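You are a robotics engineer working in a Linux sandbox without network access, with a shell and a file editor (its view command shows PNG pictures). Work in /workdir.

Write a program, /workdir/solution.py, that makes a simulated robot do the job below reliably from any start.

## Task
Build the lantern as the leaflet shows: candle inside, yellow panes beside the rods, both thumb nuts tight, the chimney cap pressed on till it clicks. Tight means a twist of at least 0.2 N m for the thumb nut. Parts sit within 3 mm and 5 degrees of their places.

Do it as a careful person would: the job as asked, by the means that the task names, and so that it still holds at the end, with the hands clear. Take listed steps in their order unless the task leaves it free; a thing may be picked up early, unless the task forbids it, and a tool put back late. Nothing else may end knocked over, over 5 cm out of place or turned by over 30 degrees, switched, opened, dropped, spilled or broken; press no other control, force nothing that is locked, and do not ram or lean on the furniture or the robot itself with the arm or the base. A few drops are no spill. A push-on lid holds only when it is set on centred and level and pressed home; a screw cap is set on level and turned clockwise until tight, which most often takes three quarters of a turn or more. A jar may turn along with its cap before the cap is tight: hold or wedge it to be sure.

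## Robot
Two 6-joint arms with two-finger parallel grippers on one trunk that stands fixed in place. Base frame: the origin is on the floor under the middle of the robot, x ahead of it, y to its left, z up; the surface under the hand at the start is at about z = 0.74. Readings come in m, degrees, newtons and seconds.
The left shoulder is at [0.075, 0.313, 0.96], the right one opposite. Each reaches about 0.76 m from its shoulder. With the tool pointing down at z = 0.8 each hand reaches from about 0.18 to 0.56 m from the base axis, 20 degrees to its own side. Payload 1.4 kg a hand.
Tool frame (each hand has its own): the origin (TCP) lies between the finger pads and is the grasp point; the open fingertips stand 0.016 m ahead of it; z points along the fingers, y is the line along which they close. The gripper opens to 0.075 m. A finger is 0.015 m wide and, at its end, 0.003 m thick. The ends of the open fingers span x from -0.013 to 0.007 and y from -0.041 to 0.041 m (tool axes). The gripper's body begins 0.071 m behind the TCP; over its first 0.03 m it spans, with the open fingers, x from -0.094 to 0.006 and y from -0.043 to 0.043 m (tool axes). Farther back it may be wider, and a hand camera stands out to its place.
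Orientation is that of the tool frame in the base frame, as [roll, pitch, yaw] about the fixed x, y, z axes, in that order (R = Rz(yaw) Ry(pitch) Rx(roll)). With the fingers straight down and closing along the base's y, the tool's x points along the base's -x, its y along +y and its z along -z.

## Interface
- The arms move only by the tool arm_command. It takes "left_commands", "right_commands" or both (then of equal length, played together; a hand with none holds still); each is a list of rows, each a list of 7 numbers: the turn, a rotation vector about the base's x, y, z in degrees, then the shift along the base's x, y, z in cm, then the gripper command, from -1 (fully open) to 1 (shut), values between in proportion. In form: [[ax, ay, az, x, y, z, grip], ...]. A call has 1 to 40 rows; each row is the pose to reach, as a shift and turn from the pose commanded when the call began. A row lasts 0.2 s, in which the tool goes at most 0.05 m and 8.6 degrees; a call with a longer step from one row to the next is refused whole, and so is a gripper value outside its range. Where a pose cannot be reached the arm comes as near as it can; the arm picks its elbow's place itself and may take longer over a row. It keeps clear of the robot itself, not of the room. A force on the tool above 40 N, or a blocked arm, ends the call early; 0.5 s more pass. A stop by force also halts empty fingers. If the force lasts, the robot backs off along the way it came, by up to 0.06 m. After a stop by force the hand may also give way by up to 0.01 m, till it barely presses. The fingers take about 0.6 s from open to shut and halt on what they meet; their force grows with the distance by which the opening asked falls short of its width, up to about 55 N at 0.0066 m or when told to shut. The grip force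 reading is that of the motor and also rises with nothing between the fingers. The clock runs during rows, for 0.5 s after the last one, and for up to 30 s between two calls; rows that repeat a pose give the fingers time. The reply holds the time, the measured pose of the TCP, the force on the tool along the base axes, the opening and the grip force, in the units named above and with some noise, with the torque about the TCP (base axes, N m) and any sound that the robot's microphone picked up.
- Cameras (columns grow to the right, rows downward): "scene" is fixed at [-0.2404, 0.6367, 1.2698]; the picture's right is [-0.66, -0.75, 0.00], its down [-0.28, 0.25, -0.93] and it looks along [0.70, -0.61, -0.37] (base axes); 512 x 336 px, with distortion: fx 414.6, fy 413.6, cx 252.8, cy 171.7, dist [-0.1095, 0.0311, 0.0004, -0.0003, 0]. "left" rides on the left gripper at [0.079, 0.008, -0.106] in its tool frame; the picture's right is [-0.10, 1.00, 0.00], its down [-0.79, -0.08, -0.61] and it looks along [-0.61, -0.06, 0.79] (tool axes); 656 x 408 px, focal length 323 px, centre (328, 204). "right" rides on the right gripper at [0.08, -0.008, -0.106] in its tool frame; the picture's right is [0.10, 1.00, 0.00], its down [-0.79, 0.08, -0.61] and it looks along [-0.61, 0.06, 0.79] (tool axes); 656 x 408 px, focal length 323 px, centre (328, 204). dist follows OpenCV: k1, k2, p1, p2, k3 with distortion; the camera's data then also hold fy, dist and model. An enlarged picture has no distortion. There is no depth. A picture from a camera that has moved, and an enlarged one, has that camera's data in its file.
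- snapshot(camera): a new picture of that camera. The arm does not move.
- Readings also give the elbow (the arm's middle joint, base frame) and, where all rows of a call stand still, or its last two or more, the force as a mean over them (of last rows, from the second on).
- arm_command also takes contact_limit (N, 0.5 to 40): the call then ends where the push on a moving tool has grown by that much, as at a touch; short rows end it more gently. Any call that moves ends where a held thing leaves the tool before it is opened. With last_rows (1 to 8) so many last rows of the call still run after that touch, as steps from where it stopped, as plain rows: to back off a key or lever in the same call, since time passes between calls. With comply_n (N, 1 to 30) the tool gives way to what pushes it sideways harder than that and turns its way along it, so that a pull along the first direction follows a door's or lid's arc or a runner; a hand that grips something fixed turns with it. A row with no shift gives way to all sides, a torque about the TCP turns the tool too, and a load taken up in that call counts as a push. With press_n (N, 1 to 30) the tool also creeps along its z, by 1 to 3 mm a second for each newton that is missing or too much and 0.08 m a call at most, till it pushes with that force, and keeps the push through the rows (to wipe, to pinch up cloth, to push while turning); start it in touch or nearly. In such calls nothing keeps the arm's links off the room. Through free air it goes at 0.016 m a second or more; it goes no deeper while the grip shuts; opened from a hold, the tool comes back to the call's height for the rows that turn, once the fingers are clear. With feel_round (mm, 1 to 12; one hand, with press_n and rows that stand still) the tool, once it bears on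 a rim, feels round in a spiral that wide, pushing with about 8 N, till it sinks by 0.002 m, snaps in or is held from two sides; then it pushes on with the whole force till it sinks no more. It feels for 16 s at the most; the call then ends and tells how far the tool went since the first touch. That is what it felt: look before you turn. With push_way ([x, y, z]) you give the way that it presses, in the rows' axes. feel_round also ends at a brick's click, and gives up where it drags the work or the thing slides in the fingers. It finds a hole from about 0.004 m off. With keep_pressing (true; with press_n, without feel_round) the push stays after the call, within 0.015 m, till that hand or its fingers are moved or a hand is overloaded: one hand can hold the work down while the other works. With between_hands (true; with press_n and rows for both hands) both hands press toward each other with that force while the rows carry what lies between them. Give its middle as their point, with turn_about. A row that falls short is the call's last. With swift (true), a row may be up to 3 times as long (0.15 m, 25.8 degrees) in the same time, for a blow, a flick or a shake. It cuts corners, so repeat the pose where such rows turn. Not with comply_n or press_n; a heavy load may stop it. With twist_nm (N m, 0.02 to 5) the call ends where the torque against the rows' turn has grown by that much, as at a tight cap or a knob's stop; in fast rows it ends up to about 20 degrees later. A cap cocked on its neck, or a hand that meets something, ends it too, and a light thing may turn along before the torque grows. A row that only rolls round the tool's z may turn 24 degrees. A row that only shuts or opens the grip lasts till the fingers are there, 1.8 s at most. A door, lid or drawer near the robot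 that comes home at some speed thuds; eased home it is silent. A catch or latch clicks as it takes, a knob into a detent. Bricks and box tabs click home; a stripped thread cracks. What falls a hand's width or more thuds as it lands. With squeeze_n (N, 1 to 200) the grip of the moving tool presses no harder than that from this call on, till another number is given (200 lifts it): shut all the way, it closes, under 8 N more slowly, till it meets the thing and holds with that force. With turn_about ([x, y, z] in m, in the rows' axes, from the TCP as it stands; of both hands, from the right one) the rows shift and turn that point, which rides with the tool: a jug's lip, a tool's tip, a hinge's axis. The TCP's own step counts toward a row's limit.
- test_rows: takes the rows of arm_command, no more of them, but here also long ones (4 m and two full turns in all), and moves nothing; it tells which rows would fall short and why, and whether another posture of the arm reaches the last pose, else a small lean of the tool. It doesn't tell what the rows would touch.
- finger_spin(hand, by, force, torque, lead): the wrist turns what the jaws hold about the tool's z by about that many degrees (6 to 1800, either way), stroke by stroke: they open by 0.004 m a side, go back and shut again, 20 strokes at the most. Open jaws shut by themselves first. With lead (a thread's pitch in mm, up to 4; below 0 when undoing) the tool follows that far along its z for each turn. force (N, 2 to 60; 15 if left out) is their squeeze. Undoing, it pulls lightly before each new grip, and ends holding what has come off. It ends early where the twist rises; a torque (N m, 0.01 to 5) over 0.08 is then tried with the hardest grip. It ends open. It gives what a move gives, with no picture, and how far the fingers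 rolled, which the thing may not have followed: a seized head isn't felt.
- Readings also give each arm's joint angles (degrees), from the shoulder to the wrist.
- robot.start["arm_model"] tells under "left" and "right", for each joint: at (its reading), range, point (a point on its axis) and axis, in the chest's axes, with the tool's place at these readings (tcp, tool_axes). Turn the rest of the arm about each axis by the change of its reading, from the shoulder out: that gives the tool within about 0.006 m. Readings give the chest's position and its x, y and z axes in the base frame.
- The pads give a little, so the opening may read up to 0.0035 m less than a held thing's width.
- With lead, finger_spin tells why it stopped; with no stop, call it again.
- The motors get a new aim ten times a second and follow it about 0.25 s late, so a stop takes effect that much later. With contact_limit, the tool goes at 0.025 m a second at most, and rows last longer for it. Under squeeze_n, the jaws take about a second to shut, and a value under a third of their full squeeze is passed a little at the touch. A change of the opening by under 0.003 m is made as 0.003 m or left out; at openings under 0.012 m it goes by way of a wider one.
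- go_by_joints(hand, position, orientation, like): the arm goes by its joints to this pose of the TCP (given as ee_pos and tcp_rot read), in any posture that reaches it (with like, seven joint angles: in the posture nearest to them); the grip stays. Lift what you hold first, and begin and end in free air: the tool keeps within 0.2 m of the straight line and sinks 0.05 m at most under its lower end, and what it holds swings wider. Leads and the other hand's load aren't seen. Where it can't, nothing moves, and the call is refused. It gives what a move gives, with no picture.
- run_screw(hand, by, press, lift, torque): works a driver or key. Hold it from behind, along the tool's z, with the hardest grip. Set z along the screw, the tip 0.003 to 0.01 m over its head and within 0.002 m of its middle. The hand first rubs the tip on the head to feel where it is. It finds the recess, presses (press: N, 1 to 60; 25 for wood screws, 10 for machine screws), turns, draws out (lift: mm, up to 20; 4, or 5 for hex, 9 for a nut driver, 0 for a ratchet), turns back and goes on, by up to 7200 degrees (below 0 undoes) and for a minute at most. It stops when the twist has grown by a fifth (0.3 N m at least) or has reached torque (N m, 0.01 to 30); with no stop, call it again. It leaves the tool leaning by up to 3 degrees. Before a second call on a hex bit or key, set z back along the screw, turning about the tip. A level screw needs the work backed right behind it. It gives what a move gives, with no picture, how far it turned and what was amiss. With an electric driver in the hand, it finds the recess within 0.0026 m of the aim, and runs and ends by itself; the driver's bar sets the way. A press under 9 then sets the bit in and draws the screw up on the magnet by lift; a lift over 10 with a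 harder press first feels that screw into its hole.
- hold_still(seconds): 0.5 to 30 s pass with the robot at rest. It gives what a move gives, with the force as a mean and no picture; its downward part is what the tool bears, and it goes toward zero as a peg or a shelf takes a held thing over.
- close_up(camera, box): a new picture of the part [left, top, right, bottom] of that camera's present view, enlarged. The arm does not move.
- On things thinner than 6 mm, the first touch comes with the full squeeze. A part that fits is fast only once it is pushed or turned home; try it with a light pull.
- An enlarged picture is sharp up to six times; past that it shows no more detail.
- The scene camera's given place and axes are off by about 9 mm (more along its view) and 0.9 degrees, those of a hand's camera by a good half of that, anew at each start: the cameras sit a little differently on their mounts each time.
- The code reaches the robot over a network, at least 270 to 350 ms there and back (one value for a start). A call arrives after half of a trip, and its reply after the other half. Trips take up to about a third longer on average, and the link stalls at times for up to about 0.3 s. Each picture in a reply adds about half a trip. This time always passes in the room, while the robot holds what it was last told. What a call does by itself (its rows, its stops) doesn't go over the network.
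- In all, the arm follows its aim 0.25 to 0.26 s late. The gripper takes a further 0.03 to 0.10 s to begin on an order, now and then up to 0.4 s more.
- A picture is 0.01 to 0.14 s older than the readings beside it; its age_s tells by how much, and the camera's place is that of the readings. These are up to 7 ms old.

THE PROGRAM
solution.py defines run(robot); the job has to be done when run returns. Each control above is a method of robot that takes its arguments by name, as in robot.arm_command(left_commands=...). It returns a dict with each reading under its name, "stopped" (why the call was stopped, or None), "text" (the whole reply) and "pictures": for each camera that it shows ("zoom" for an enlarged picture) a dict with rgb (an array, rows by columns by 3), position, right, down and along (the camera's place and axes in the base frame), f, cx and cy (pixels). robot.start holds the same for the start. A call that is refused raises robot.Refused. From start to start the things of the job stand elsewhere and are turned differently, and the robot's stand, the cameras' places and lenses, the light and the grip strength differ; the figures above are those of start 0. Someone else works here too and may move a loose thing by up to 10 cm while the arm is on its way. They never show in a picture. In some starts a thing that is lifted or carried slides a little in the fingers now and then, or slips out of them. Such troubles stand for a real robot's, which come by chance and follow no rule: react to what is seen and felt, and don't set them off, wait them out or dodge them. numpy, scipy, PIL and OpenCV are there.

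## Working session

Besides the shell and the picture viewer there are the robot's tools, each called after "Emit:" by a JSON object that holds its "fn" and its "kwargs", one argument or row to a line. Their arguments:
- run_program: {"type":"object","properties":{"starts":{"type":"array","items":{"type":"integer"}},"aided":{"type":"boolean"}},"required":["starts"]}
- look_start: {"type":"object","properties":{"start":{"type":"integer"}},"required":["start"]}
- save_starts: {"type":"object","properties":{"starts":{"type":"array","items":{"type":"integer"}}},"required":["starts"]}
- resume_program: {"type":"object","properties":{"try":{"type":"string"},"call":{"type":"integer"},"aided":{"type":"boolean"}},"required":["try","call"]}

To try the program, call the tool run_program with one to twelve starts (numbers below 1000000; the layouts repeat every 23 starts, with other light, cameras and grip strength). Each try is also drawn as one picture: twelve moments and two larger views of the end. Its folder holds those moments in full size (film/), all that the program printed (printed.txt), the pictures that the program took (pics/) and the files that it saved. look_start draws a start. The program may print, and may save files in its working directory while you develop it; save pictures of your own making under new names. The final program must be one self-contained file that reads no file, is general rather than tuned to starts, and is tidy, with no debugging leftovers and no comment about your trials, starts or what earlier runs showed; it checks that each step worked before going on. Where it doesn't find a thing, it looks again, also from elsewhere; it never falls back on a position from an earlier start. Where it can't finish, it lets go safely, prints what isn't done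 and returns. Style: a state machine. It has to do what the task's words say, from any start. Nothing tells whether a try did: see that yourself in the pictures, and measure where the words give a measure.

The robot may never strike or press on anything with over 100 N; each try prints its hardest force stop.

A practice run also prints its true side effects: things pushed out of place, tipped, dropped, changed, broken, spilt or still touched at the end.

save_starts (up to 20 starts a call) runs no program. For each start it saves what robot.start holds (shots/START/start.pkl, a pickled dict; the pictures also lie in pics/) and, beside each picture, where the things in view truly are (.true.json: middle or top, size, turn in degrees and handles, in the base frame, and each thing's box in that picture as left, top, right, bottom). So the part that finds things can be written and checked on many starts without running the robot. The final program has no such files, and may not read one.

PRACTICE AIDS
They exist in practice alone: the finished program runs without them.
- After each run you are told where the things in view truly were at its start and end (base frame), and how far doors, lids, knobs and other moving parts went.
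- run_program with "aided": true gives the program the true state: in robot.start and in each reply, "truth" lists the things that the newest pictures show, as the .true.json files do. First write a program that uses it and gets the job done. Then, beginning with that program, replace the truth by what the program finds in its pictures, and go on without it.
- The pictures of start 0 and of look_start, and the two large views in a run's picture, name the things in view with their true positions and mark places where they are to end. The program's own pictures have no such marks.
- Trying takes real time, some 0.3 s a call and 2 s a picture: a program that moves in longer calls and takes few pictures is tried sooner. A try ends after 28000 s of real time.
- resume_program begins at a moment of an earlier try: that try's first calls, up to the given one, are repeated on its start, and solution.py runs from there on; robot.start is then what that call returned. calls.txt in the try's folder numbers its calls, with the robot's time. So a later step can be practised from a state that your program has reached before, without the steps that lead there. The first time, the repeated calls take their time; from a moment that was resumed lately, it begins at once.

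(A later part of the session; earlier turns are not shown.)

```bash
cd /workdir; wc -l src/*; cat src/80_job*
```

```text
    17 src/00_head.py
   127 src/10_geometry.py
    69 src/20_kinematics.py
   150 src/30_shapes.py
   109 src/35_parts.py
   302 src/40_vision.py
   139 src/50_calibration.py
   153 src/55_arm.py
   228 src/60_workplace.py
   294 src/65_finding.py
   192 src/70_handling.py
   283 src/75_fitting.py
   227 src/80_job.py
  2290 total
# ---------------------------------------------------------------- the job

WORK_SPOT, RACK_NEAR = (0.285, -0.02), 0.455
PATIENCE = 40  # steps in which no part gets fitted


class Job(Fitter):
    """The state machine: each state does one step and names the next."""

    def __init__(self, robot):
        super().__init__(robot)
        self.part = self.place = self.way = self.rack_home = None
        self.things.append(Thing(KINDS["base"], np.eye(4), self.calibration))
        self.surveyed, self.steps, self.most_fitted, self.strays = False, 0, 0, []

    def work(self, state):
        while state != "done":
            if checkpoint(self, state): break  #DBG
            self.steps += 1
            try:
                state = getattr(self, state)() if self.steps < PATIENCE else self.give_up()
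            except (Trouble, self.robot.Refused) as trouble:
                say("TROUBLE", state, trouble)  #DBG
                print(f"{state}: {trouble}")
                state, self.setbacks = "recover", self.setbacks + 1

    def survey(self):
        """Learn how the arms and cameras truly sit, by looking at the fingers and at the base."""
        for arm in self.arms:
            self.see_fingers(arm)
        self.park(self.left)
        self.find_base()
        for arm in (self.right, self.left):
            seen = [self.view_base(arm, *view) for view in ((0, 50), (-40, 45), (40, 55), (0, 72))]
            self.park(arm)
            if sum(seen) < 3:
                raise Trouble("the base is not seen well")
        self.surveyed, self.base.lost = True, False
        return "find"

    def find(self):
        """Look for all that has not been found yet, or has been lost."""
        if self.base.lost:
            free = [arm for arm in self.arms if not arm.held]
            self.calibration.place_base(self.base.pose, 4 * MM, 2.5)
            self.base.lost = not all([self.view_base(arm, 0, 40) for arm in free])
            if self.base.lost:
                self.find_base()
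            return "find"
        if not self.named("rack"):
            self.stock_rack()
        if self.rack.lost:
            self.rack.put(self.find_fixture(self.left, self.rack.kind, self.frame(self.rack)[1], self.rack))
            self.rack.lost = False
        self.strays += [thing for thing in self.things if thing.lost]
        self.things = [thing for thing in self.things if not thing.lost]
        for thing in self.strays[:]:
            if self.trace(thing):
                self.strays.remove(thing)
                self.things.append(thing)
        for name in ("roof", "board"):
            if not self.named(name):
                self.things.append(Thing(KINDS[name], self.find_fixture(self.right, KINDS[name], KINDS[name].shape)))
        missing = [name for name, fitting in FITTINGS.items() for _ in fitting.places[len(self.named(name)):]]
        if missing:
            self.find_small(missing)
        self.strays = []
        return "insert" if self.part and self.part.parent in self.arms else "choose"

    def trace(self, thing):
        """Whether a lost part is seen at its place on the base, or back in the rack."""
        thing.lost = False
        for place in self.open_places(thing.kind.name):
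            if length(level(self.offset(thing, place))) < 25 * MM:
                T = self.seen_at(thing.kind, self.base.pose @ place)
                if T is not None:
                    self.settled(thing, T, place)
                    return True
        if thing.slot is not None and self.seen_at(thing.kind, self.rack.pose @ thing.slot) is not None:
            thing.parent, thing.local = self.rack, thing.slot
            return True
        return False

    def stock_rack(self):
        """Find the rack, and tell its panes apart by their colour."""
        posts = [pose(vec(x, -66, 10) * MM) for x in RACK_ROW]
        panes = [flat_pose(x * MM, 40 * MM, 10 * MM, 90) for x in RACK_ROW]
        full = Shape().add(RACK, np.eye(4))
        for slot in posts:
            full.add(POST, slot)
        rack = Thing(KINDS["rack"], self.find_fixture(self.left, KINDS["rack"], full))
        picture = self.look(self.left)
        strip = [(x * MM, 0, z * MM) for x in range(-35, 36, 5) for z in (85, 90, 95)]
        panes.sort(key=lambda slot: picture.redness(apply(rack.pose @ slot, strip)))
        say("redness", [round(picture.redness(apply(rack.pose @ slot, strip)), 2) for slot in panes], [slot[0, 3] for slot in panes])  #DBG
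        self.things.append(rack)
        for name, slot in zip(["post"] * 4 + ["yellow pane"] * 2 + ["red pane"] * 2, posts + panes):
            self.things.append(Thing(KINDS[name], slot, rack))
            self.things[-1].slot = slot

    def recover(self):
        """After trouble, let go of all but a part that is on its way to the lantern."""
        for arm in self.arms:
            thing = arm.held
            gripped = thing and arm.grips(thing.kind)
            if gripped and (thing is not self.part or self.way is None):
                self.put_away(arm)
            elif gripped and not (thing.shape in FASTENERS and self.engaged(thing, self.place)):
                self.lift_clear(arm, self.place)
            elif arm.busy_with:
                if thing:
                    thing.put(thing.pose)
                    thing.lost = True
                self.let_go(arm.busy_with, arm)
        return "find" if self.surveyed else "survey"

    def way_to_work(self):
        """Poses that take the base back toward the robot, then sideways and round to the work spot."""
        (x, y, _), yaw = origin(self.base.pose), yaw_of(self.base.pose)
        askew = wrap(90 - yaw, 180)
        change = vec(WORK_SPOT[0] - x, WORK_SPOT[1] - y, askew - np.clip(askew, -12, 12))
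        count = int(np.abs(change * (1, 1, 2 * MM)).sum() / 0.035) + 2
        return [flat_pose(x + change[0] * (1 - (1 - s) ** 2), y + change[1] * s ** 2, TABLE, yaw + change[2] * s ** 2)
                for s in np.linspace(0, 1, count)]

    def draw_base(self):
        self.way = None
        self.shove(self.base, self.way_to_work(), self.arms)
        return "choose"

    def choose(self):
        """Name the next step of the leaflet."""
        name = next((name for name in FITTINGS if self.open_places(name)), None)
        fitted = sum(thing.fitted for thing in self.things)
        if fitted > self.most_fitted:
            self.most_fitted, self.steps, self.setbacks = fitted, 0, 0
        leeway = 3 if fitted else 1
        if self.loose("roof") and not near(self.base.pose, self.way_to_work()[-1], 12 * MM * leeway, 6 * leeway):
            return "draw_base"
        if name in ("roof", None) and self.rack_home is not None:
            return "return_rack"
        if name is None:
            return "withdraw"
        fitting = FITTINGS[name]
        arms = [arm for arm in self.arms if arm.hand in fitting.hands]
        self.part, self.place = min(itertools.product(self.loose(name), self.open_places(name)), key=lambda pair: (
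            not self.engaged(*pair), lean_of(pair[0].pose) > 10, pair[0].centre[0],
            -length(apply(self.base.pose, origin(pair[1])) - ROOTS[arms[-1].hand])))
        self.way = self.plan(self.part, [self.base.pose @ self.place], arms, fitting.tilts, fitting.entry + LIFT / 2)
        if self.part.parent is self.rack and self.rack.pose[0, 3] > RACK_NEAR + 12 * MM:
            if self.way is None or len(self.loose("post")) < 2:
                return "draw_rack"
        return "fetch" if self.way else "regrip"

    def draw_rack(self):
        x, y, _ = origin(self.rack.pose)
        if self.rack_home is None:
            self.rack_home = self.rack.pose
        self.move_rack(flat_pose(RACK_NEAR, max(y, 0.21), TABLE, np.clip(yaw_of(self.rack.pose), -20, 15)))
        return "choose"

    def return_rack(self):
        self.move_rack(self.rack_home)
        if near(self.rack.pose, self.rack_home, 15 * MM, 12):
            self.rack_home = None
        return "choose"

    def move_rack(self, T):
        self.way = None
        count = int(length(origin(T) - origin(self.rack.pose)) / 0.03) + 2
        self.shove(self.rack, [between(self.rack.pose, T, s) for s in np.linspace(0, 1, count)], [self.left])

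    def regrip(self):
        self.set_aside(self.part)
        return "choose"

    def fetch(self):
        self.place = inverse(self.base.pose) @ self.way.end
        self.pick_up(self.part, self.way, 0 if self.engaged(self.part, self.place) else LIFT)
        return "insert"

    def insert(self):
        arm = self.part.parent
        self.stand_by(arm, self.place)
        self.seat(arm, self.place)
        return {"nut": "tighten", "cap": "press"}.get(self.part.kind.name, "leave")

    def tighten(self):
        arm = self.part.parent
        self.park(self.other(arm))
        self.hand_over(arm)
        self.screw_down(arm, self.part, self.place)
        self.part.fast = True
        self.let_go(self.part.kind, arm)
        return "find"

    def press(self):
        arm = self.part.parent
        self.hand_over(arm)
        self.press_home(arm, self.part)
        self.part.fast = True
        self.let_go(self.part.kind, arm)
        return "find"

    def leave(self):
        self.release(self.part.parent, self.place)
        return "choose"

    def withdraw(self):
        for arm in self.arms:
            self.park(arm)
        return "done"

    def give_up(self):
        """Put down what the hands hold, draw them back and tell what is not done."""
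        self.way = None
        for step in (self.recover, self.withdraw):
            try:
                step()
            except (Trouble, self.robot.Refused) as trouble:
                print(f"give_up: {trouble}")
        print("Not done:", ", ".join(name for name in FITTINGS for _ in self.open_places(name)))
        return "done"


def run(robot):
    Job(robot).work("survey")
```

```bash
cd /workdir; cat src/70_handling.py src/75_fitting.py
```

```text
# ---------------------------------------------------------------- handling things

LIFT = 35 * MM
TILTS = (0, 10, -10, 20, -20, 30, -30, 45, -45, 60, -60, 75, -75, 90, -90, 120, -120, 135, -135)

# grip: the tool's pose in the thing's frame; end: the pose that the thing is taken to.
Plan = namedtuple("Plan", "arm grip end")


def grips(kind, tilts):
    """The ways to hold a thing, best first: a cost, and the grips that its symmetry makes alike."""
    period, found = kind.spin or kind.sides, []
    sides = range(0, 360 if any(kind.hold[:2]) else period, kind.sides)
    for tilt, shallower, side in itertools.product(tilts, range(0, 16 - kind.depth, 4)[:3], sides):
        R = tool_axes(side, tilt)
        G = pose((kind.hold - R[:, 2] * (kind.depth + shallower)) * MM, R)
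        alike = [pose(R=turn(Z * spin)) @ G for spin in range(0, 360, period)]
        found.append(((tilt / 25) ** 2 + shallower, alike))
    return sorted(found, key=lambda entry: entry[0])


def wide_for(kind):
    """The opening with which the fingers go round a thing."""
    return min(Arm.OPEN, (kind.width + 22) * MM)


def narrow_for(kind):
    """The opening with which the fingers leave a thing."""
    return (kind.width + 12) * MM


def backed(T, kind):
    """The tool's pose T, drawn back till the fingers are clear of a thing."""
    top = kind.shape.corners[:, 2].max() - kind.hold[2] * MM
    return T @ pose(-Z * max(45 * MM, top + 28 * MM))


class Handler(Finder):
    """Takes hold of things, carries them and slides them over the table."""

    def strain(self, arm, kind, T, opening, obstacles, lift=0.0):
        """How awkward it is to hold something with the tool at T and to lift it from there;
        infinite if the arm or the room does not allow it."""
        poses, room, gap = [T, backed(T, kind), rise(T, lift)], math.inf, 12 * MM
        for P in poses:
            room = min(room, arm.room(P))
            if room < 3:
                return math.inf
        for P in poses:
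            gap = self.gap([(hand_shape(opening, True), np.eye(4))], P, obstacles, gap)
            if gap < 1.1 * MM:
                return math.inf
        return 16 / room + 10 * MM / gap + (arm.joints(T)[5] / 90) ** 2

    def plan(self, thing, targets, arms, tilts=TILTS, lift=LIFT):
        """The best way to take a thing in one grip to the first target that allows it, or None."""
        kind, here, best, least = thing.kind, self.obstacles(), None, math.inf
        ways = list(itertools.product(grips(kind, tilts), arms))

        @lru_cache(maxsize=None)
        def taking(way):
            (_, alike), arm = ways[way]
            return [self.strain(arm, kind, thing.pose @ G, wide_for(kind), here, LIFT) for G in alike]

        for target in targets:
            there = [*self.obstacles(thing), Blocker(thing.shape, target, 0)]
            for way, ((cost, alike), arm) in enumerate(ways):
                if cost + 2 < least and cost + min(taking(way)) < least:
                    first = taking(way)
                    last = [self.strain(arm, kind, target @ G, narrow_for(kind), there, lift) for G in alike]
                    if cost + min(first) + min(last) < least:
                        grip, least = alike[np.argmin(first)], cost + min(first) + min(last)
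                        best = Plan(arm, grip, target @ alike[np.argmin(last)] @ inverse(grip))
            if best:
                break
        return best

    def sweeps(self, thing, way):
        """The things that one would brush by sliding a thing through these poses."""
        return [other for other in self.things if other not in self.group(thing) and any(
            gap_between(thing.shape, T, other.shape, other.pose, 15 * MM) < 15 * MM for T in way)]

    def plan_slide(self, thing, way, arms):
        """The best plans, one for each arm, to slide a thing through the poses; None if there are none."""
        kind, group, choices = thing.kind, self.group(thing), []
        stages = [(T, [*self.obstacles(*group), *(Blocker(part.shape, T @ inverse(thing.pose) @ part.pose, 0)
                                                  for part in group)])
                  for T in (way[0], way[-1], way[len(way) // 2])]
        for arm in arms:
            choices.append([])
            for cost, alike in grips(kind, (0, 10, 20, 30, 40, 50)):
                G = min(alike, key=lambda G: length(origin(way[-1] @ G) - ROOTS[arm.hand]))
                for T, obstacles in stages:
                    if cost < math.inf:
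                        cost += self.strain(arm, kind, T @ G, wide_for(kind), obstacles) / 2
                if cost < math.inf:
                    choices[-1].append((cost, Plan(arm, G, way[-1])))
        hand = hand_shape(wide_for(kind), True)
        for team in sorted(itertools.product(*choices), key=lambda team: sum(cost for cost, _ in team)):
            places = [(plan.grip, backed(plan.grip, kind)) for _, plan in team]
            if len(team) == 1 or all(gap_between(hand, A, hand, B, 0.04) > 0.035
                                     for A, B in itertools.product(*places)):
                return [plan for _, plan in team]
        return None

    def refresh(self, arm, thing):
        """Look at a thing, or at what it stands in, and put its pose right; tells if it is there."""
        whole = self.whole(thing)
        things, shape = self.frame(whole)
        picture = self.look(arm, apply(whole.pose, shape.corners), 3)
        if whole is self.base:
            return self.anchor(arm, picture)
        picture.blockers = self.blockers(arm, things)
        tilt = 2 if whole.shape is ROOF else 0.5
        doubt = self.doubt(arm, whole.pose, vec(3, 3, tilt) * MM, vec(tilt, tilt, 2))
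        fit = locate(picture, shape, whole.pose, doubt, enough=0.8)
        note(f"refresh {whole.kind.name}", [picture], shape, fit, step_between(whole.pose, fit.pose))  #DBG
        if fit.share < 0.68 or fit.count < 30:
            return False
        whole.put(fit.pose)
        return True

    def take_hold(self, thing, plans):
        kind = thing.kind
        for arm, grip, _ in plans:
            arm.grip = arm.grip_for(wide_for(kind))
            self.travel(arm, backed(thing.pose @ grip, kind), exact=True, ask_way=arm is plans[0].arm)
            if not self.refresh(arm, thing):
                self.whole(thing).lost = True
                raise Trouble(f"the {kind.name} is not where it was")
        for arm, grip, _ in plans:
            T, arm.busy_with = thing.pose @ grip, kind
            above = between(backed(T, kind), T, 0.2)
            arm.settle([*arm.line(above, 10 * MM), *arm.line(T, 10 * MM, above)], Arm.GENTLY)
            say("at grasp", step_between(T, arm.pose))  #DBG
            arm.shut(kind.squeeze)
            say("shut", arm.opening, step_between(T, arm.pose))  #DBG
        if not all(plan.arm.grips(kind) for plan in plans):
            thing.lost = self.whole(thing).lost = True
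            raise Trouble(f"the fingers missed the {kind.name}")

    def let_go(self, kind, *arms):
        """Take the strain off what the fingers hold, open them and draw back."""
        with suppress(Trouble):
            send({arm: [arm.aim(arm.q)] * 2 for arm in arms})
        for arm in arms:
            arm.goal, arm.held = arm.q, None
            arm.set_fingers(narrow_for(kind))
        for arm in arms:
            arm.busy_with = None
            arm.move(backed(arm.aimed, kind), 8 * MM)

    def pick_up(self, thing, plan, lift=LIFT):
        arm = plan.arm
        self.take_hold(thing, [plan])
        thing.put(arm.pose @ centred(thing.kind, inverse(arm.pose) @ thing.pose, inverse(plan.grip)), arm)
        arm.held = thing
        arm.move(rise(arm.aimed, lift), 7 * MM)
        if not arm.grips(thing.kind):
            raise Trouble(f"the {thing.kind.name} slipped out of the fingers")

    def slide(self, thing, way, plans):
        """Slide a thing through the poses, pulling as hard as its friction turns out to need."""
        self.take_hold(thing, plans)
        arms, force = [plan.arm for plan in plans], thing.kind.weight / len(plans)
        grips_now = [inverse(thing.pose) @ arm.pose for arm in arms]
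        for T in [*way[1:], *[way[-1]] * 4]:
            ends = [T @ grip for grip in grips_now]
            pulls = [level(origin(end) - origin(arm.pose)) for arm, end in zip(arms, ends)]
            if max(map(length, pulls)) < 5 * MM:
                continue
            low = Z * (0.5 * thing.kind.hold[2] * MM)
            send({arm: [arm.aim(arm.joints(between(arm.pose, end, share)), unit(pull) * force - Z, -low @ end[:3, :3])
                        for share in (0.25, 0.5, 0.75, 1, 1)] for arm, end, pull in zip(arms, ends, pulls)})
            lag = np.mean([(origin(end) - origin(arm.pose)) @ unit(pull) for arm, end, pull in zip(arms, ends, pulls)])
            force = float(np.clip(force + 90 * lag, 0, 12))
            say("slide", T, force, *(step_between(end, arm.pose) for arm, end in zip(arms, ends)), [a.opening for a in arms])  #DBG
        miss = np.mean([origin(arm.pose) - origin(end) for arm, end in zip(arms, ends)], axis=0)
        if thing is self.base:
            self.calibration.place_base(shifted(way[-1], level(miss)), 4 * MM, 3)
        else:
            thing.put(shifted(way[-1], level(miss)))
        self.let_go(thing.kind, *arms)
        if not self.refresh(arms[0], thing):
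            thing.lost = True
            raise Trouble(f"the {thing.kind.name} did not come along")


def centred(kind, found, planned):
    """Where a thing comes to lie in the tool's frame as the fingers shut on it."""
    point = apply(found, vec(*kind.hold) * MM) * (1, 0, 1)
    return pose(point - planned[:3, :3] @ kind.hold * MM, planned[:3, :3])
# ---------------------------------------------------------------- fitting parts

TIGHT = 0.32  # N m as read: the twist that is asked for, and the wrist's own friction
SPARE_SPOTS = [(0.3, -0.27), (0.3, -0.34), (0.24, -0.22), (0.3, -0.41), (0.3, 0.27), (0.3, 0.34)]

# Where the parts go on the base (x, y and z in millimetres, and yaw), how high above its place
# a part first meets the lantern, and the tilts of the tool with which it may be put there.
Fitting = namedtuple("Fitting", "places entry tilts hands")
FITTINGS = {
    "candle": Fitting([(0, 0, 24, 0)], 10 * MM, TILTS[:7], "left or right"),
    "post": Fitting([(50 * i, 50 * j, 6, 0) for i, j in QUARTERS], 18 * MM, TILTS[:11], "left"),
    "red pane": Fitting([(0, 50 * j, 24, 0) for j in SIDES], 106 * MM, TILTS[:7], "left"),
    "yellow pane": Fitting([(50 * i, 0, 24, 90) for i in SIDES], 106 * MM, TILTS[:7], "left"),
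    "roof": Fitting([(0, 0, 130.3, 0)], 15.7 * MM, TILTS[:9], "right"),
    "nut": Fitting([(80.1 * i, 0, 134, 0) for i in SIDES], 12 * MM, (0,), "left or right"),
    "cap": Fitting([(0, 0, 184, 0)], 9.5 * MM, (0,), "left or right")}


def places_of(name):
    return [flat_pose(x * MM, y * MM, z * MM, yaw) for x, y, z, yaw in FITTINGS[name].places]


class Fitter(Handler):
    """Puts parts into their places, while the other hand's camera watches."""

    def spare_places(self, thing):
        """Free places on the table for a part: upright ones, those from which a squat part
        falls upright, then those in which it lies with its top away from the lantern."""
        others, stances = self.obstacles(thing), [(0, 0), (0, 90)]
        if thing.shape in FASTENERS:
            stances[1:1] = [(way, 28) for way in (0, 180, 90, -90)]
        if thing.shape is POST and cdist([thing.pose[:2, 3]], SPARE_SPOTS).min() > 20 * MM:
            stances.reverse()
        for (way, lean), (x, y) in itertools.product(stances, SPARE_SPOTS):
            R = turn(Z * (way + math.copysign(90, y))) @ turn(Y * lean)
            low = (thing.shape.corners @ R.T)[:, 2].min()
            T = pose((x, y, TABLE - low), R)
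            if min(gap_between(thing.shape, T, o.shape, o.pose, 0.04) for o in others) > 0.039:
                yield T

    def set_aside(self, thing):
        """Set a part down where it is out of the way and easy to take."""
        plan = self.plan(thing, self.spare_places(thing), self.arms)
        if plan is None:
            raise Trouble(f"no way to take the {thing.kind.name}")
        self.pick_up(thing, plan)
        self.put_down(plan.arm, plan.end)

    def put_away(self, arm):
        """Set the held part down on a spare place, in whatever grip it is."""
        thing = arm.held
        for T, spin in itertools.product(self.spare_places(thing), range(0, 360, 30)):
            T = turned(T, turn(Z * spin), apply(T, thing.shape.middle))
            if self.strain(arm, thing.kind, T @ inverse(thing.local), arm.opening, self.obstacles(thing)) < 9:
                return self.put_down(arm, T)
        raise Trouble(f"no room to put the {thing.kind.name} down")

    def put_down(self, arm, T):
        thing = arm.held
        tool = T @ inverse(thing.local)
        self.travel(arm, rise(tool, 18 * MM), exact=True)
        arm.move(rise(tool, -4 * MM), 4 * MM)
        T = shifted(T, level(origin(thing.pose) - origin(T)))
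        thing.put(T if lean_of(T) > 45 else flat_pose(*T[:2, 3], TABLE, yaw_of(T)))
        self.let_go(thing.kind, arm)

    def shove(self, thing, way, arms):
        """Slide a thing along a way, or along its first half; or else clear that way first."""
        in_the_way = self.sweeps(thing, way)
        if in_the_way:
            if in_the_way[0].kind.name not in FITTINGS:
                raise Trouble(f"the {in_the_way[0].kind.name} is in the way")
            return self.set_aside(in_the_way[0])
        for part in (way, way[:len(way) // 2 + 1]):
            plans = self.plan_slide(thing, part, arms)
            if plans:
                return self.slide(thing, part, plans)
        raise Trouble(f"no way to take hold of the {thing.kind.name}")

    def holding(self, arm, place, height):
        """The tool's pose that has the held part so high over its place."""
        return rise(self.base.pose @ place, height) @ inverse(arm.held.local)

    def offset(self, thing, place):
        """Where a part is from its place."""
        return origin(thing.pose) - origin(self.base.pose @ place)

    def engaged(self, thing, place):
        """Whether a part has gone into its place, if not yet all the way."""
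        offset, entry = self.offset(thing, place), FITTINGS[thing.kind.name].entry
        return length(level(offset)) < 4 * MM and offset[2] < entry - 3.5 * MM and lean_of(thing.pose) < 4

    def watching(self, arm, place, T):
        """A pose from which the other hand sees the held part from the side, the tool being at T."""
        thing, watcher = arm.held, self.other(arm)
        points = apply(T @ thing.local, thing.shape.skin)
        points = points[points[:, 2] < points[:, 2].min() + 30 * MM]
        if thing.shape is ROOF:
            points = np.vstack([points, points - Z * 0.1])
        handy = heading(self.base.centre - ROOTS[watcher.hand])
        azimuth = handy + np.clip(wrap(heading(T[:3, 1]) - handy, 180), -30, 30)
        return self.vantage(watcher, [thing], points, 0.27, 36, azimuth, beside=[T, self.holding(arm, place, 0)])

    def stand_by(self, arm, place):
        """Bring the held part over its place, and the other hand to where it sees it."""
        watcher, thing = self.other(arm), arm.held
        if self.engaged(thing, place):
            return self.travel(watcher, self.watching(arm, place, arm.pose), ask_way=False)
        T = self.holding(arm, place, FITTINGS[thing.kind.name].entry + 14 * MM)
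        view = self.watching(arm, place, T)
        self.travel(watcher, view)
        self.travel(arm, T)
        self.travel(watcher, view, ask_way=False)

    def observe(self, arm, thing, place, doubts):
        """Where both cameras show a part that is at or over its place; None if they don't."""
        viewers, pictures, shape = (self.other(arm), arm), [], thing.shape
        points = np.vstack([apply(thing.pose, shape.corners), apply(self.base.pose, BASE.corners)])
        for viewer in viewers:
            pictures.append(self.look(viewer, points, 2.5))
            self.anchor(viewer, pictures[-1])
        if min(picture.slack for picture in pictures) > 1 * MM:
            self.base.lost = True
            raise Trouble("the base is not where it was")
        for viewer, picture in zip(viewers, pictures):
            picture.blockers = self.blockers(viewer, [thing])
        T, height, fits = thing.pose, self.offset(thing, place)[2], []
        if shape is PANE and self.engaged(thing, place) and height < 15 * MM:
            T, doubts = rise(self.base.pose @ place, height), IN_GROOVES
        for doubt in doubts:
            starts = [locate(picture, shape, T, doubt, 0.8).pose for picture in pictures]
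            fits.append(fit_edges(pictures, shape, T, doubt, starts, (6, 4, 3)))
            if fits[-1].share > 0.8:
                break
        fit = max(fits, key=lambda fit: fit.share)
        if shape is POST:
            fit = fit_edges(pictures, shape, lengthwise(pictures, shape, fit.pose), doubts[0], reaches=(3, 3))
        note(f"observe {thing.kind.name}", pictures, shape, fit, step_between(T, fit.pose), against_truth(self, thing, fit.pose), Quiet((T, doubts)))  #DBG
        if fit.share < 0.62:
            return None
        return wick_up(pictures, fit.pose) if shape is CANDLE and not arm.held else fit.pose

    def measure(self, arm, place):
        """Find how the held part truly lies in the fingers, between which it may have slid."""
        thing = arm.held
        rates = frame_rates(arm.pose, thing.pose)
        sliding = rates @ spread(vec(2, 0, 2) * MM, vec(0, 2, 0)) @ rates.T
        T = self.observe(arm, thing, place, [spread(1.5 * MM, 1) + sliding * much for much in (1, 16)])
        if T is None:
            raise Trouble(f"the {thing.kind.name} is not seen in the fingers")
        thing.put(T, arm)

    def lift_clear(self, arm, place):
        """If the held part touches its place, raise it off."""
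        offset = self.offset(arm.held, place)
        short = FITTINGS[arm.held.kind.name].entry + 7.5 * MM - offset[2]
        if short > 5 * MM and length(level(offset)) < 20 * MM:
            arm.move(rise(arm.pose, short), 5 * MM)

    def poise(self, arm, place):
        """Bring the held part to rest exactly over its place; tells if nothing hindered that."""
        height = FITTINGS[arm.held.kind.name].entry + 4.5 * MM
        self.lift_clear(arm, place)
        for _ in range(3):
            arm.settle(arm.line(self.holding(arm, place, height), 6 * MM), Arm.GENTLY)
            miss = length(level(self.offset(arm.held, place)))
            say("poised", self.offset(arm.held, place) * 1e3 - Z * height * 1e3)  #DBG
            if miss < 0.7 * MM:
                break
        return miss < 3 * MM

    def seat(self, arm, place):
        """Lower the held part into its place till it is seen there, or felt to stop right there."""
        thing, entry = arm.held, FITTINGS[arm.held.kind.name].entry
        before, beyond = math.inf, 5 * MM
        for _ in range(8):
            self.measure(arm, place)
            height = self.offset(thing, place)[2]
            if not self.engaged(thing, place):
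                if self.poise(arm, place):
                    arm.move(self.holding(arm, place, entry - 10 * MM), 2.5 * MM)
            elif thing.shape in FASTENERS or height < 1.5 * MM or before - 0.6 * MM < height < 3 * MM:
                return
            else:
                arm.move(self.holding(arm, place, -beyond), 6 * MM)
                before, beyond = height, beyond + 4 * MM
                say("pushed", self.offset(thing, place) * 1e3, (arm.q - arm.goal).round(2).tolist())  #DBG
                if abs(self.offset(thing, place)[2]) < 1.2 * MM:
                    return
            say("lowered", self.offset(thing, place) * 1e3, (arm.q - arm.goal).round(2).tolist())  #DBG
        raise Trouble(f"the {thing.kind.name} does not go home")

    def hand_over(self, arm):
        """Count the held part as sitting on the lantern, to be looked at anew once it is fast."""
        thing, arm.held = arm.held, None
        thing.put(thing.pose, self.base)
        thing.fast, thing.lost, self.base.lost = False, True, True

    def stroke(self, arm, place):
        """Joint angles, a degree apart, by which the hand can turn a nut clockwise."""
        nut, G = rise(self.base.pose @ place, 1.5 * MM), grips(KINDS["nut"], (0,))[0][1][0]
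        joints = [arm.joints(nut @ flat_pose(0, 0, 0, -yaw) @ G) for yaw in range(720)]
        runs = itertools.groupby(joints, key=lambda q: joint_room(q) > 4)
        run = max((list(run) for possible, run in runs if possible), key=len, default=[])
        if len(run) < 45:
            raise Trouble(f"the {arm.hand} arm has no room to turn the nut")
        return run[max(0, len(run) - 169) // 2:][:169]

    def regrasp(self, arm, stroke, squeeze):
        """Open the fingers, go back to the start of a stroke and shut them on the nut again."""
        here = np.argmin([abs(q[5] - arm.q[5]) for q in stroke])
        arm.goal = arm.q
        arm.set_fingers(wide_for(KINDS["nut"]))
        arm.settle(stroke[:here + 1:21][::-1], Arm.GENTLY, swift=True)
        arm.shut(squeeze)
        if not arm.grips(KINDS["nut"]):
            raise Trouble("the fingers missed the nut")

    def screw_down(self, arm, nut, place):
        """Run the nut down in quick strokes and make its last turn in short steps, till the
        wrist has felt it tight in two fresh grips."""
        stroke, felt_tight = self.stroke(arm, place), 0
        free_turns = min(self.offset(nut, place)[2], THREAD) / PITCH - 0.6
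        for _ in range(int(free_turns * 360 / len(stroke))):
            self.regrasp(arm, stroke, nut.kind.squeeze)
            arm.twist(stroke[::14], swift=True)
            say("stroke", arm.moment[2], arm.opening)  #DBG
        for _ in range(1400 // len(stroke)):
            self.regrasp(arm, stroke, 200)
            step = 3 if felt_tight else 7
            for k in range(step, len(stroke), 3 * step):
                torque = arm.twist(stroke[k:k + 3 * step:step])
                if "nutlog" in CONFIG: self.look(arm)  #DBG
                say("step", k, torque, arm.opening, arm.pose, (arm.q - arm.goal).round(2).tolist(), [(t["centre"], t["yaw"]) for t in truth("nut") + truth("lantern base") if "nutlog" in CONFIG and length(np.subtract(t["centre"], origin(arm.pose))) < 0.13])  #DBG
                if torque > TIGHT:
                    break
            felt_tight = felt_tight + 1 if torque > TIGHT else 0
            if felt_tight == 2:
                return
        raise Trouble("the nut does not get tight")

    def press_home(self, arm, cap):
        """Set the fingertips on the cap's shoulder and press harder and harder till it snaps on."""
        T = pose(origin(cap.pose) + Z * 38 * MM, tool_axes(heading(-arm.pose[:3, 0])))
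        self.let_go(cap.kind, arm)
        arm.busy_with, arm.grip = cap.kind, arm.grip_for(26 * MM)
        arm.settle(arm.line(T, 8 * MM), Arm.GENTLY, squeeze_n=200)
        for force in range(3, 42, 3):
            sunk = T[2, 3] - arm.pose[2, 3]
            if sunk > 20 * MM:
                break
            heard = arm.play([arm.joints(rise(T, -sunk))] * 3, -Z * force)["text"].partition("heard:")[2]
            say("press", force, (origin(arm.pose) - origin(T)) * 1e3, heard, DEV["robot"].last[arm.hand + "_force"], arm.opening * 1e3)  #DBG
            if "snap" in heard or "click" in heard:
                return
        raise Trouble("the cap does not click")

    def settled(self, thing, T, place):
        """Take a part that is seen at T as fitted, if that is its place; tells if it is."""
        thing.put(T)
        thing.fitted = thing.fast and self.engaged(thing, place) and length(self.offset(thing, place)) < 3.2 * MM
        if thing.fitted:
            x, y, _ = apply(inverse(self.base.pose), origin(T))
            exact = flat_pose(x, y, place[2, 3], yaw_of(T) - yaw_of(self.base.pose))
            thing.parent, thing.local = self.base, exact if thing.shape is ROOF else place
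        return thing.fitted

    def release(self, arm, place):
        """Let go of a part that is home, and see that it stays there."""
        thing, home = arm.held, self.base.pose @ place
        thing.put(home)
        self.let_go(thing.kind, arm)
        T = self.observe(arm, thing, place, [spread(1.5 * MM, 1), spread(8 * MM, 5)])
        thing.lost = T is None
        if T is None or not self.settled(thing, T, place):
            raise Trouble(f"the {thing.kind.name} did not stay in its place")

    def open_places(self, name):
        taken = [origin(thing.local) for thing in self.named(name) if thing.fitted]
        return [T for T in places_of(name) if all(length(origin(T) - spot) > 20 * MM for spot in taken)]

    def loose(self, name):
        return [thing for thing in self.named(name) if not thing.fitted]
```

```bash
cd /workdir; cat src/35_parts.py src/55_arm.py
```

```text
# ---------------------------------------------------------------- the parts
# Each part's frame has its origin in the middle of its underside, with z up.
# The shapes are drawn in millimetres.

TABLE = 0.74
SIDES = (-1, 1)
QUARTERS = list(itertools.product(SIDES, SIDES))
RACK_ROW = (-69, -23, 23, 69)


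def make_base():
    shape = Shape().stack([(94, 67, 0), (94, 67, 5)]).stack([(92, 65, 5), (92, 65, 24)])
    for i, j in QUARTERS:
        shape.loop(rectangle(7.4, 7.4, 24, (50 * i, 50 * j)))
    for i in SIDES:
        shape.lathe([(6.5, 24), (6.5, 130)], (80.1 * i, 0))
        shape.lathe([(3, 130), (3, 146)], (80.1 * i, 0), rims=(-1,))
    return shape.lathe([(23, 24), (23, 34)]).circle(19.5, 34).scaled(MM)


def make_post():
    def bar(half, taper, centre):
        tip = half - taper
        shape.stack([(tip, tip, 0), (half, half, 5), (half, half, 119), (tip, tip, 124)], centre)
    shape = Shape()
    bar(3, 0.95, (0, 0))
    for i, j in QUARTERS:
        bar(2.57, 1.08, (4.43 * i, 4.43 * j))
    return shape.scaled(MM)


def make_pane():
    shape = Shape()
    half = (45, 0), (46.5, 2), (46.5, 103), (45, 105)
    rim = [*half, *((-x, z) for x, z in half[::-1])]
    for side in SIDES:
        shape.loop([vec(x, 1.5 * side, z) for x, z in rim])
    return shape.solid([a for a, _ in shape.lines]).scaled(MM)


def make_roof():
    shape = Shape().stack([(94, 67, 0), (94, 67, 4)]).stack([(48, 56.1, 4), (17, 17, 28.1)])
    shape.lathe([(15, 28.1), (15, 53.8)])
    shape.lathe([(11.5, 53.8), (11.5, 59.5), (10.3, 62.6)], rims=(0, 2))
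    return shape.circle(4, 4, (80, 0)).circle(4, 4, (-80, 0)).scaled(MM)


def make_rack():
    shape = Shape().stack([(95, 95, 0), (95, 95, 10)])
    shape.stack([(88, 15.8, 10), (88, 15.8, 34)], (0, -66))
    for x in RACK_ROW:
        shape.loop(rectangle(8, 8, 34, (x, -66)))
        shape.stack([(7.5, 45, 10), (7.5, 45, 30)], (x, 40))
    return shape.scaled(MM)


@lru_cache(maxsize=None)
def make_hand(half, camera=False):
    """The gripper in its tool frame, for half its opening; its edges are those its camera sees."""
    shape = Shape()
    for side in SIDES:
        tip, knuckle, root, outer, heel = (
            [vec(x, side * (y + half), z) for x, y, z in corners] for corners in (
                [(-7.7, -0.2, 14.8), (6, 0, 16), (6, 2.8, 16), (-7.7, 2.7, 14.8)],
                [(6.1, 0.3, -11.4), (6.2, 7.6, -11.4), (-28.5, 1, -11.4), (-28.5, 6, -11.4)],
                [(8.2, 20, -63.1), (8.2, 4, -63.1), (-66, 2, -55), (-70, 22, -63)],
                [(6.2, 25.2, -53.2)],
                [(-44.7, 1.3, -30.6)]))
        shape.path(heel + tip[:3] + knuckle[1:2] + outer).path(root[:2])
        shape.solid(tip + knuckle).solid(knuckle + outer + root)
    shape.solid(np.vstack([rectangle(51, max(43, half + 25), z, (-44, 0)) for z in (-65, -101)]))
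    shape.solid(np.vstack([rectangle(34, 34, z, (-44, 0)) for z in (-101, -250)]))
    if camera:
        lens = pose((80, 0, -106), turn(-Y * 37.5))
        shape.solid(apply(lens, np.vstack([rectangle(22, 30, z) for z in (3, -28)])))
        shape.solid(np.vstack([rectangle(50, 12, z, (40, 0)) for z in (-122, -140)]))
    return shape.scaled(MM)


def hand_shape(opening, camera=False):
    return make_hand(round(opening / MM * 2) / 4, camera)


BASE, POST, PANE, ROOF, RACK = make_base(), make_post(), make_pane(), make_roof(), make_rack()
CANDLE = Shape().lathe([(17.5, 0), (19, 1.6), (19, 58.5), (18.4, 59.8)]).scaled(MM)
NUT = Shape().lathe([(12.8, 5), (12.8, 15.1)]).lathe([(7, 0), (7, 5)], rims=(0,))
NUT = NUT.circle(3.3, 15.1).scaled(MM)
CAP = Shape(smooth=True).lathe([(17, 0), (17, 13.8), (12.2, 20.6), (1, 24)], rims=(0, 1, 2)).scaled(MM)
FASTENERS, THREAD, PITCH = (NUT, CAP), 6.3 * MM, 1 * MM
BOARD = Shape().stack([(110, 110, 0), (110, 110, 10)]).scaled(MM)
TRUNK = Shape().stack([(60, 120, 885), (60, 120, 1300)]).scaled(MM)
PLATFORM = Shape().stack([(150, 500, 740), (150, 500, 885)]).scaled(MM)

# How a thing looks and how it is held. spin: the turn that leaves it as it was, 0 if it is round;
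# leans: the angles at which it may come to rest; weight and squeeze in newtons; hold: the point by
# which it is gripped; sides: the turn between the ways to grip it there; width: its thickness
# there; depth: how far along the fingers that point comes to lie (these in millimetres).
Kind = namedtuple("Kind", "name shape colours spin leans weight squeeze hold sides width depth")
KINDS = {row[0]: Kind(*row) for row in (
    ("base", BASE, ("green",), 180, (0,), 13, 200, (80.1, 0, 84), 15, 13, -3),
    ("rack", RACK, ("wood", "brass", "red"), 360, (0,), 5, 200, (-70, -66, 25), 180, 32, 7),
    ("board", BOARD, ("wood",), 90, (0,), 0, None, None, None, None, None),
    ("candle", CANDLE, ("white", "grey"), 0, (0, 70, 90), 0.6, 25, (0, 0, 40), 15, 38, 6),
    ("post", POST, ("brass",), 90, (0, 90), 1.4, 200, (0, 0, 110), 90, 14, 5),
    ("red pane", PANE, ("red",), 180, (0,), 0.7, 25, (0, 0, 88), 180, 3, 5),
    ("yellow pane", PANE, ("brass",), 180, (0,), 0.7, 25, (0, 0, 88), 180, 3, 5),
    ("roof", ROOF, ("green",), 180, (0,), 1.7, 200, (0, 0, 41), 10, 30, 8),
    ("nut", NUT, ("brass",), 0, (0, 22, 52, 90, 180), 0.4, 30, (0, 0, 10), 15, 25, 10),
    ("cap", CAP, ("brass",), 0, (0, 20, 35, 90, 180), 0.5, 30, (0, 0, 8), 15, 34, 11))}
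# ---------------------------------------------------------------- the arms


class Trouble(Exception):
    """A step went wrong in a way that another attempt may put right."""


Lens = namedtuple("Lens", "size f centre")


def read_tool(reply, hand):
    R = Rotation.from_euler("xyz", reply[f"{hand}_tcp_rot"], degrees=True).as_matrix()
    return pose(reply[f"{hand}_ee_pos"], R)


def read_camera(data):
    axes = np.column_stack([data["right"], data["down"], data["along"]])
    return pose(data["position"], Rotation.from_matrix(axes).as_matrix())


class Arm:
    """One arm. Its joints are springs with friction: forces are made by aiming past the wanted
    angles, and a fading shake frees the joints where the tool has to stand exactly."""

    SHAKE = vec(1, 1, -1, 1, 1, 1)
    FADE = (1, -0.85, 0.7, -0.6, 0.5, -0.4, 0.3, -0.2, 0.1, 0)
    FRICTION = vec(0.15, 0.6, 0.2, 0.2, 0.1, 0.1)
    GENTLY = 0.5
    OPEN = 75 * MM

    def __init__(self, robot, hand, calibration):
        self.robot, self.hand, self.calibration = robot, hand, calibration
        self.held, self.busy_with, self.grip = None, None, -1.0
        data = robot.start["pictures"][hand]
        self.lens = Lens(vec(*np.shape(data["rgb"])[1::-1]), data["f"], vec(data["cx"], data["cy"]))
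        self.read(robot.start)
        self.take_stock()

    def read(self, reply):
        self.q = backward(self.hand, read_tool(reply, self.hand))
        self.opening, self.moment = reply[f"{self.hand}_opening"], reply[f"{self.hand}_moment"]

    def take_stock(self):
        """Go on from the measured pose."""
        self.goal, self.commanded = self.q, forward(self.hand, self.q)

    @property
    def pose(self):
        return self.calibration.tool(self.hand, self.q)

    @property
    def aimed(self):
        """The pose that the tool was last sent to."""
        return self.calibration.tool(self.hand, self.goal)

    @property
    def camera(self):
        return self.calibration.camera(self.hand, self.q)

    @property
    def shape(self):
        return hand_shape(self.opening, True)

    def joints(self, T):
        return self.calibration.joints(self.hand, T)

    def room(self, T):
        return joint_room(self.joints(T))

    def aim(self, q, push=(0, 0, 0), at=(0, 0, 0)):
        """The pose to command so that at the angles q the tool bears its load and pushes."""
        torques = joint_torques(self.hand, q, push, at)
        if self.held:
            centre = apply(self.held.local, self.held.shape.middle)
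            torques += joint_torques(self.hand, q, Z * self.held.kind.weight, centre)
        return forward(self.hand, np.clip(q + torques / JOINT_SPRING, JOINT_LOW, JOINT_HIGH))

    def row(self, aim, start):
        rotation = turn_of(aim[:3, :3] @ start[:3, :3].T)
        return [float(v) for v in (*rotation, *100 * (origin(aim) - origin(start)), self.grip)]

    def play(self, joints, push=(0, 0, 0), at=(0, 0, 0), **options):
        self.goal = joints[-1]
        return send({self: [self.aim(q, push, at) for q in joints]}, **options)

    def line(self, T, stride, start=None):
        """Joint angles along a straight line, a stride apart."""
        start = self.aimed if start is None else start
        step = step_between(start, T)
        count = int(max(length(step[:3]), length(step[3:]) * 4 * MM) / stride) + 1
        return [self.joints(between(start, T, (k + 1) / count)) for k in range(count)]

    def move(self, T, stride=15 * MM, **options):
        """Go straight to a pose, leading each joint by what its friction would hold it back."""
        joints = self.line(T, stride)
        lead = self.FRICTION * np.clip((joints[-1] - self.q) / 0.5, -1, 1)
        self.play([q + lead for q in joints], **options)
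        self.goal = joints[-1]

    def settle(self, lead_in, size=1.0, **options):
        """Go along the joint angles and come to rest exactly on the last; for free air only."""
        q = lead_in[-1]
        self.play([*lead_in, *(q + size * f * self.SHAKE for f in self.FADE)], **options)
        miss = self.q - q
        trust = np.clip(np.abs(miss).max() / 0.3 - 0.3, 0.2, 1)
        self.commanded = forward(self.hand, backward(self.hand, self.commanded) + trust * miss)
        return length(origin(self.pose) - origin(self.aimed))

    def twist(self, joints, **options):
        """Turn what is gripped along the joint angles, bearing lightly on it; gives the torque felt."""
        self.play(joints, -2 * Z, **options)
        return self.moment[2]

    def grips(self, kind):
        """Whether the fingers are shut on something as thick as this kind of thing."""
        return self.grip > 0.99 and max(kind.width - 4, kind.width / 2) < self.opening / MM < kind.width + 3

    def grip_for(self, opening):
        return float(np.clip(1 - 2 * opening / self.OPEN, -1, 1))

    def set_fingers(self, opening, **options):
        self.grip = self.grip_for(opening)
        self.play([self.goal], **options)

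    def shut(self, squeeze):
        self.set_fingers(0, squeeze_n=squeeze)
        self.play([self.goal] * 2)


def send(moves, **options):
    """Command each arm's list of poses, all arms together; gives the last reply."""
    arms, longest = list(moves), vec(0.045, 7.5) * (3 if options.get("swift") else 1)
    stages = [[arm.commanded for arm in arms]]
    for aims in zip(*moves.values()):
        pairs = list(zip(stages[-1], aims))
        steps = np.array([step_between(*pair) for pair in pairs]).reshape(-1, 2, 3)
        count = int((np.linalg.norm(steps, axis=2) / longest).max()) + 1
        stages += [[between(*pair, (k + 1) / count) for pair in pairs] for k in range(count)]
    while len(stages) > 1:
        rows = np.array([[arm.row(aim, arm.commanded) for arm, aim in zip(arms, aims)]
                         for aims in stages[1:41]])
        count = int((np.linalg.norm(rows[:, :, :3], axis=2).max(1) < 175).cumprod().sum())
        commands = {f"{arm.hand}_commands": rows[:count, k].tolist() for k, arm in enumerate(arms)}
        reply, stages = arms[0].robot.arm_command(**commands, **options), stages[count:]
        stopped = reply["stopped"] or next((key for key in reply if "out of reach" in key), None)
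        for arm, aim in zip(arms, stages[0]):
            arm.commanded = aim
            arm.read(reply)
            if stopped:
                arm.take_stock()
        if stopped:
            raise Trouble(stopped)
    return reply
```

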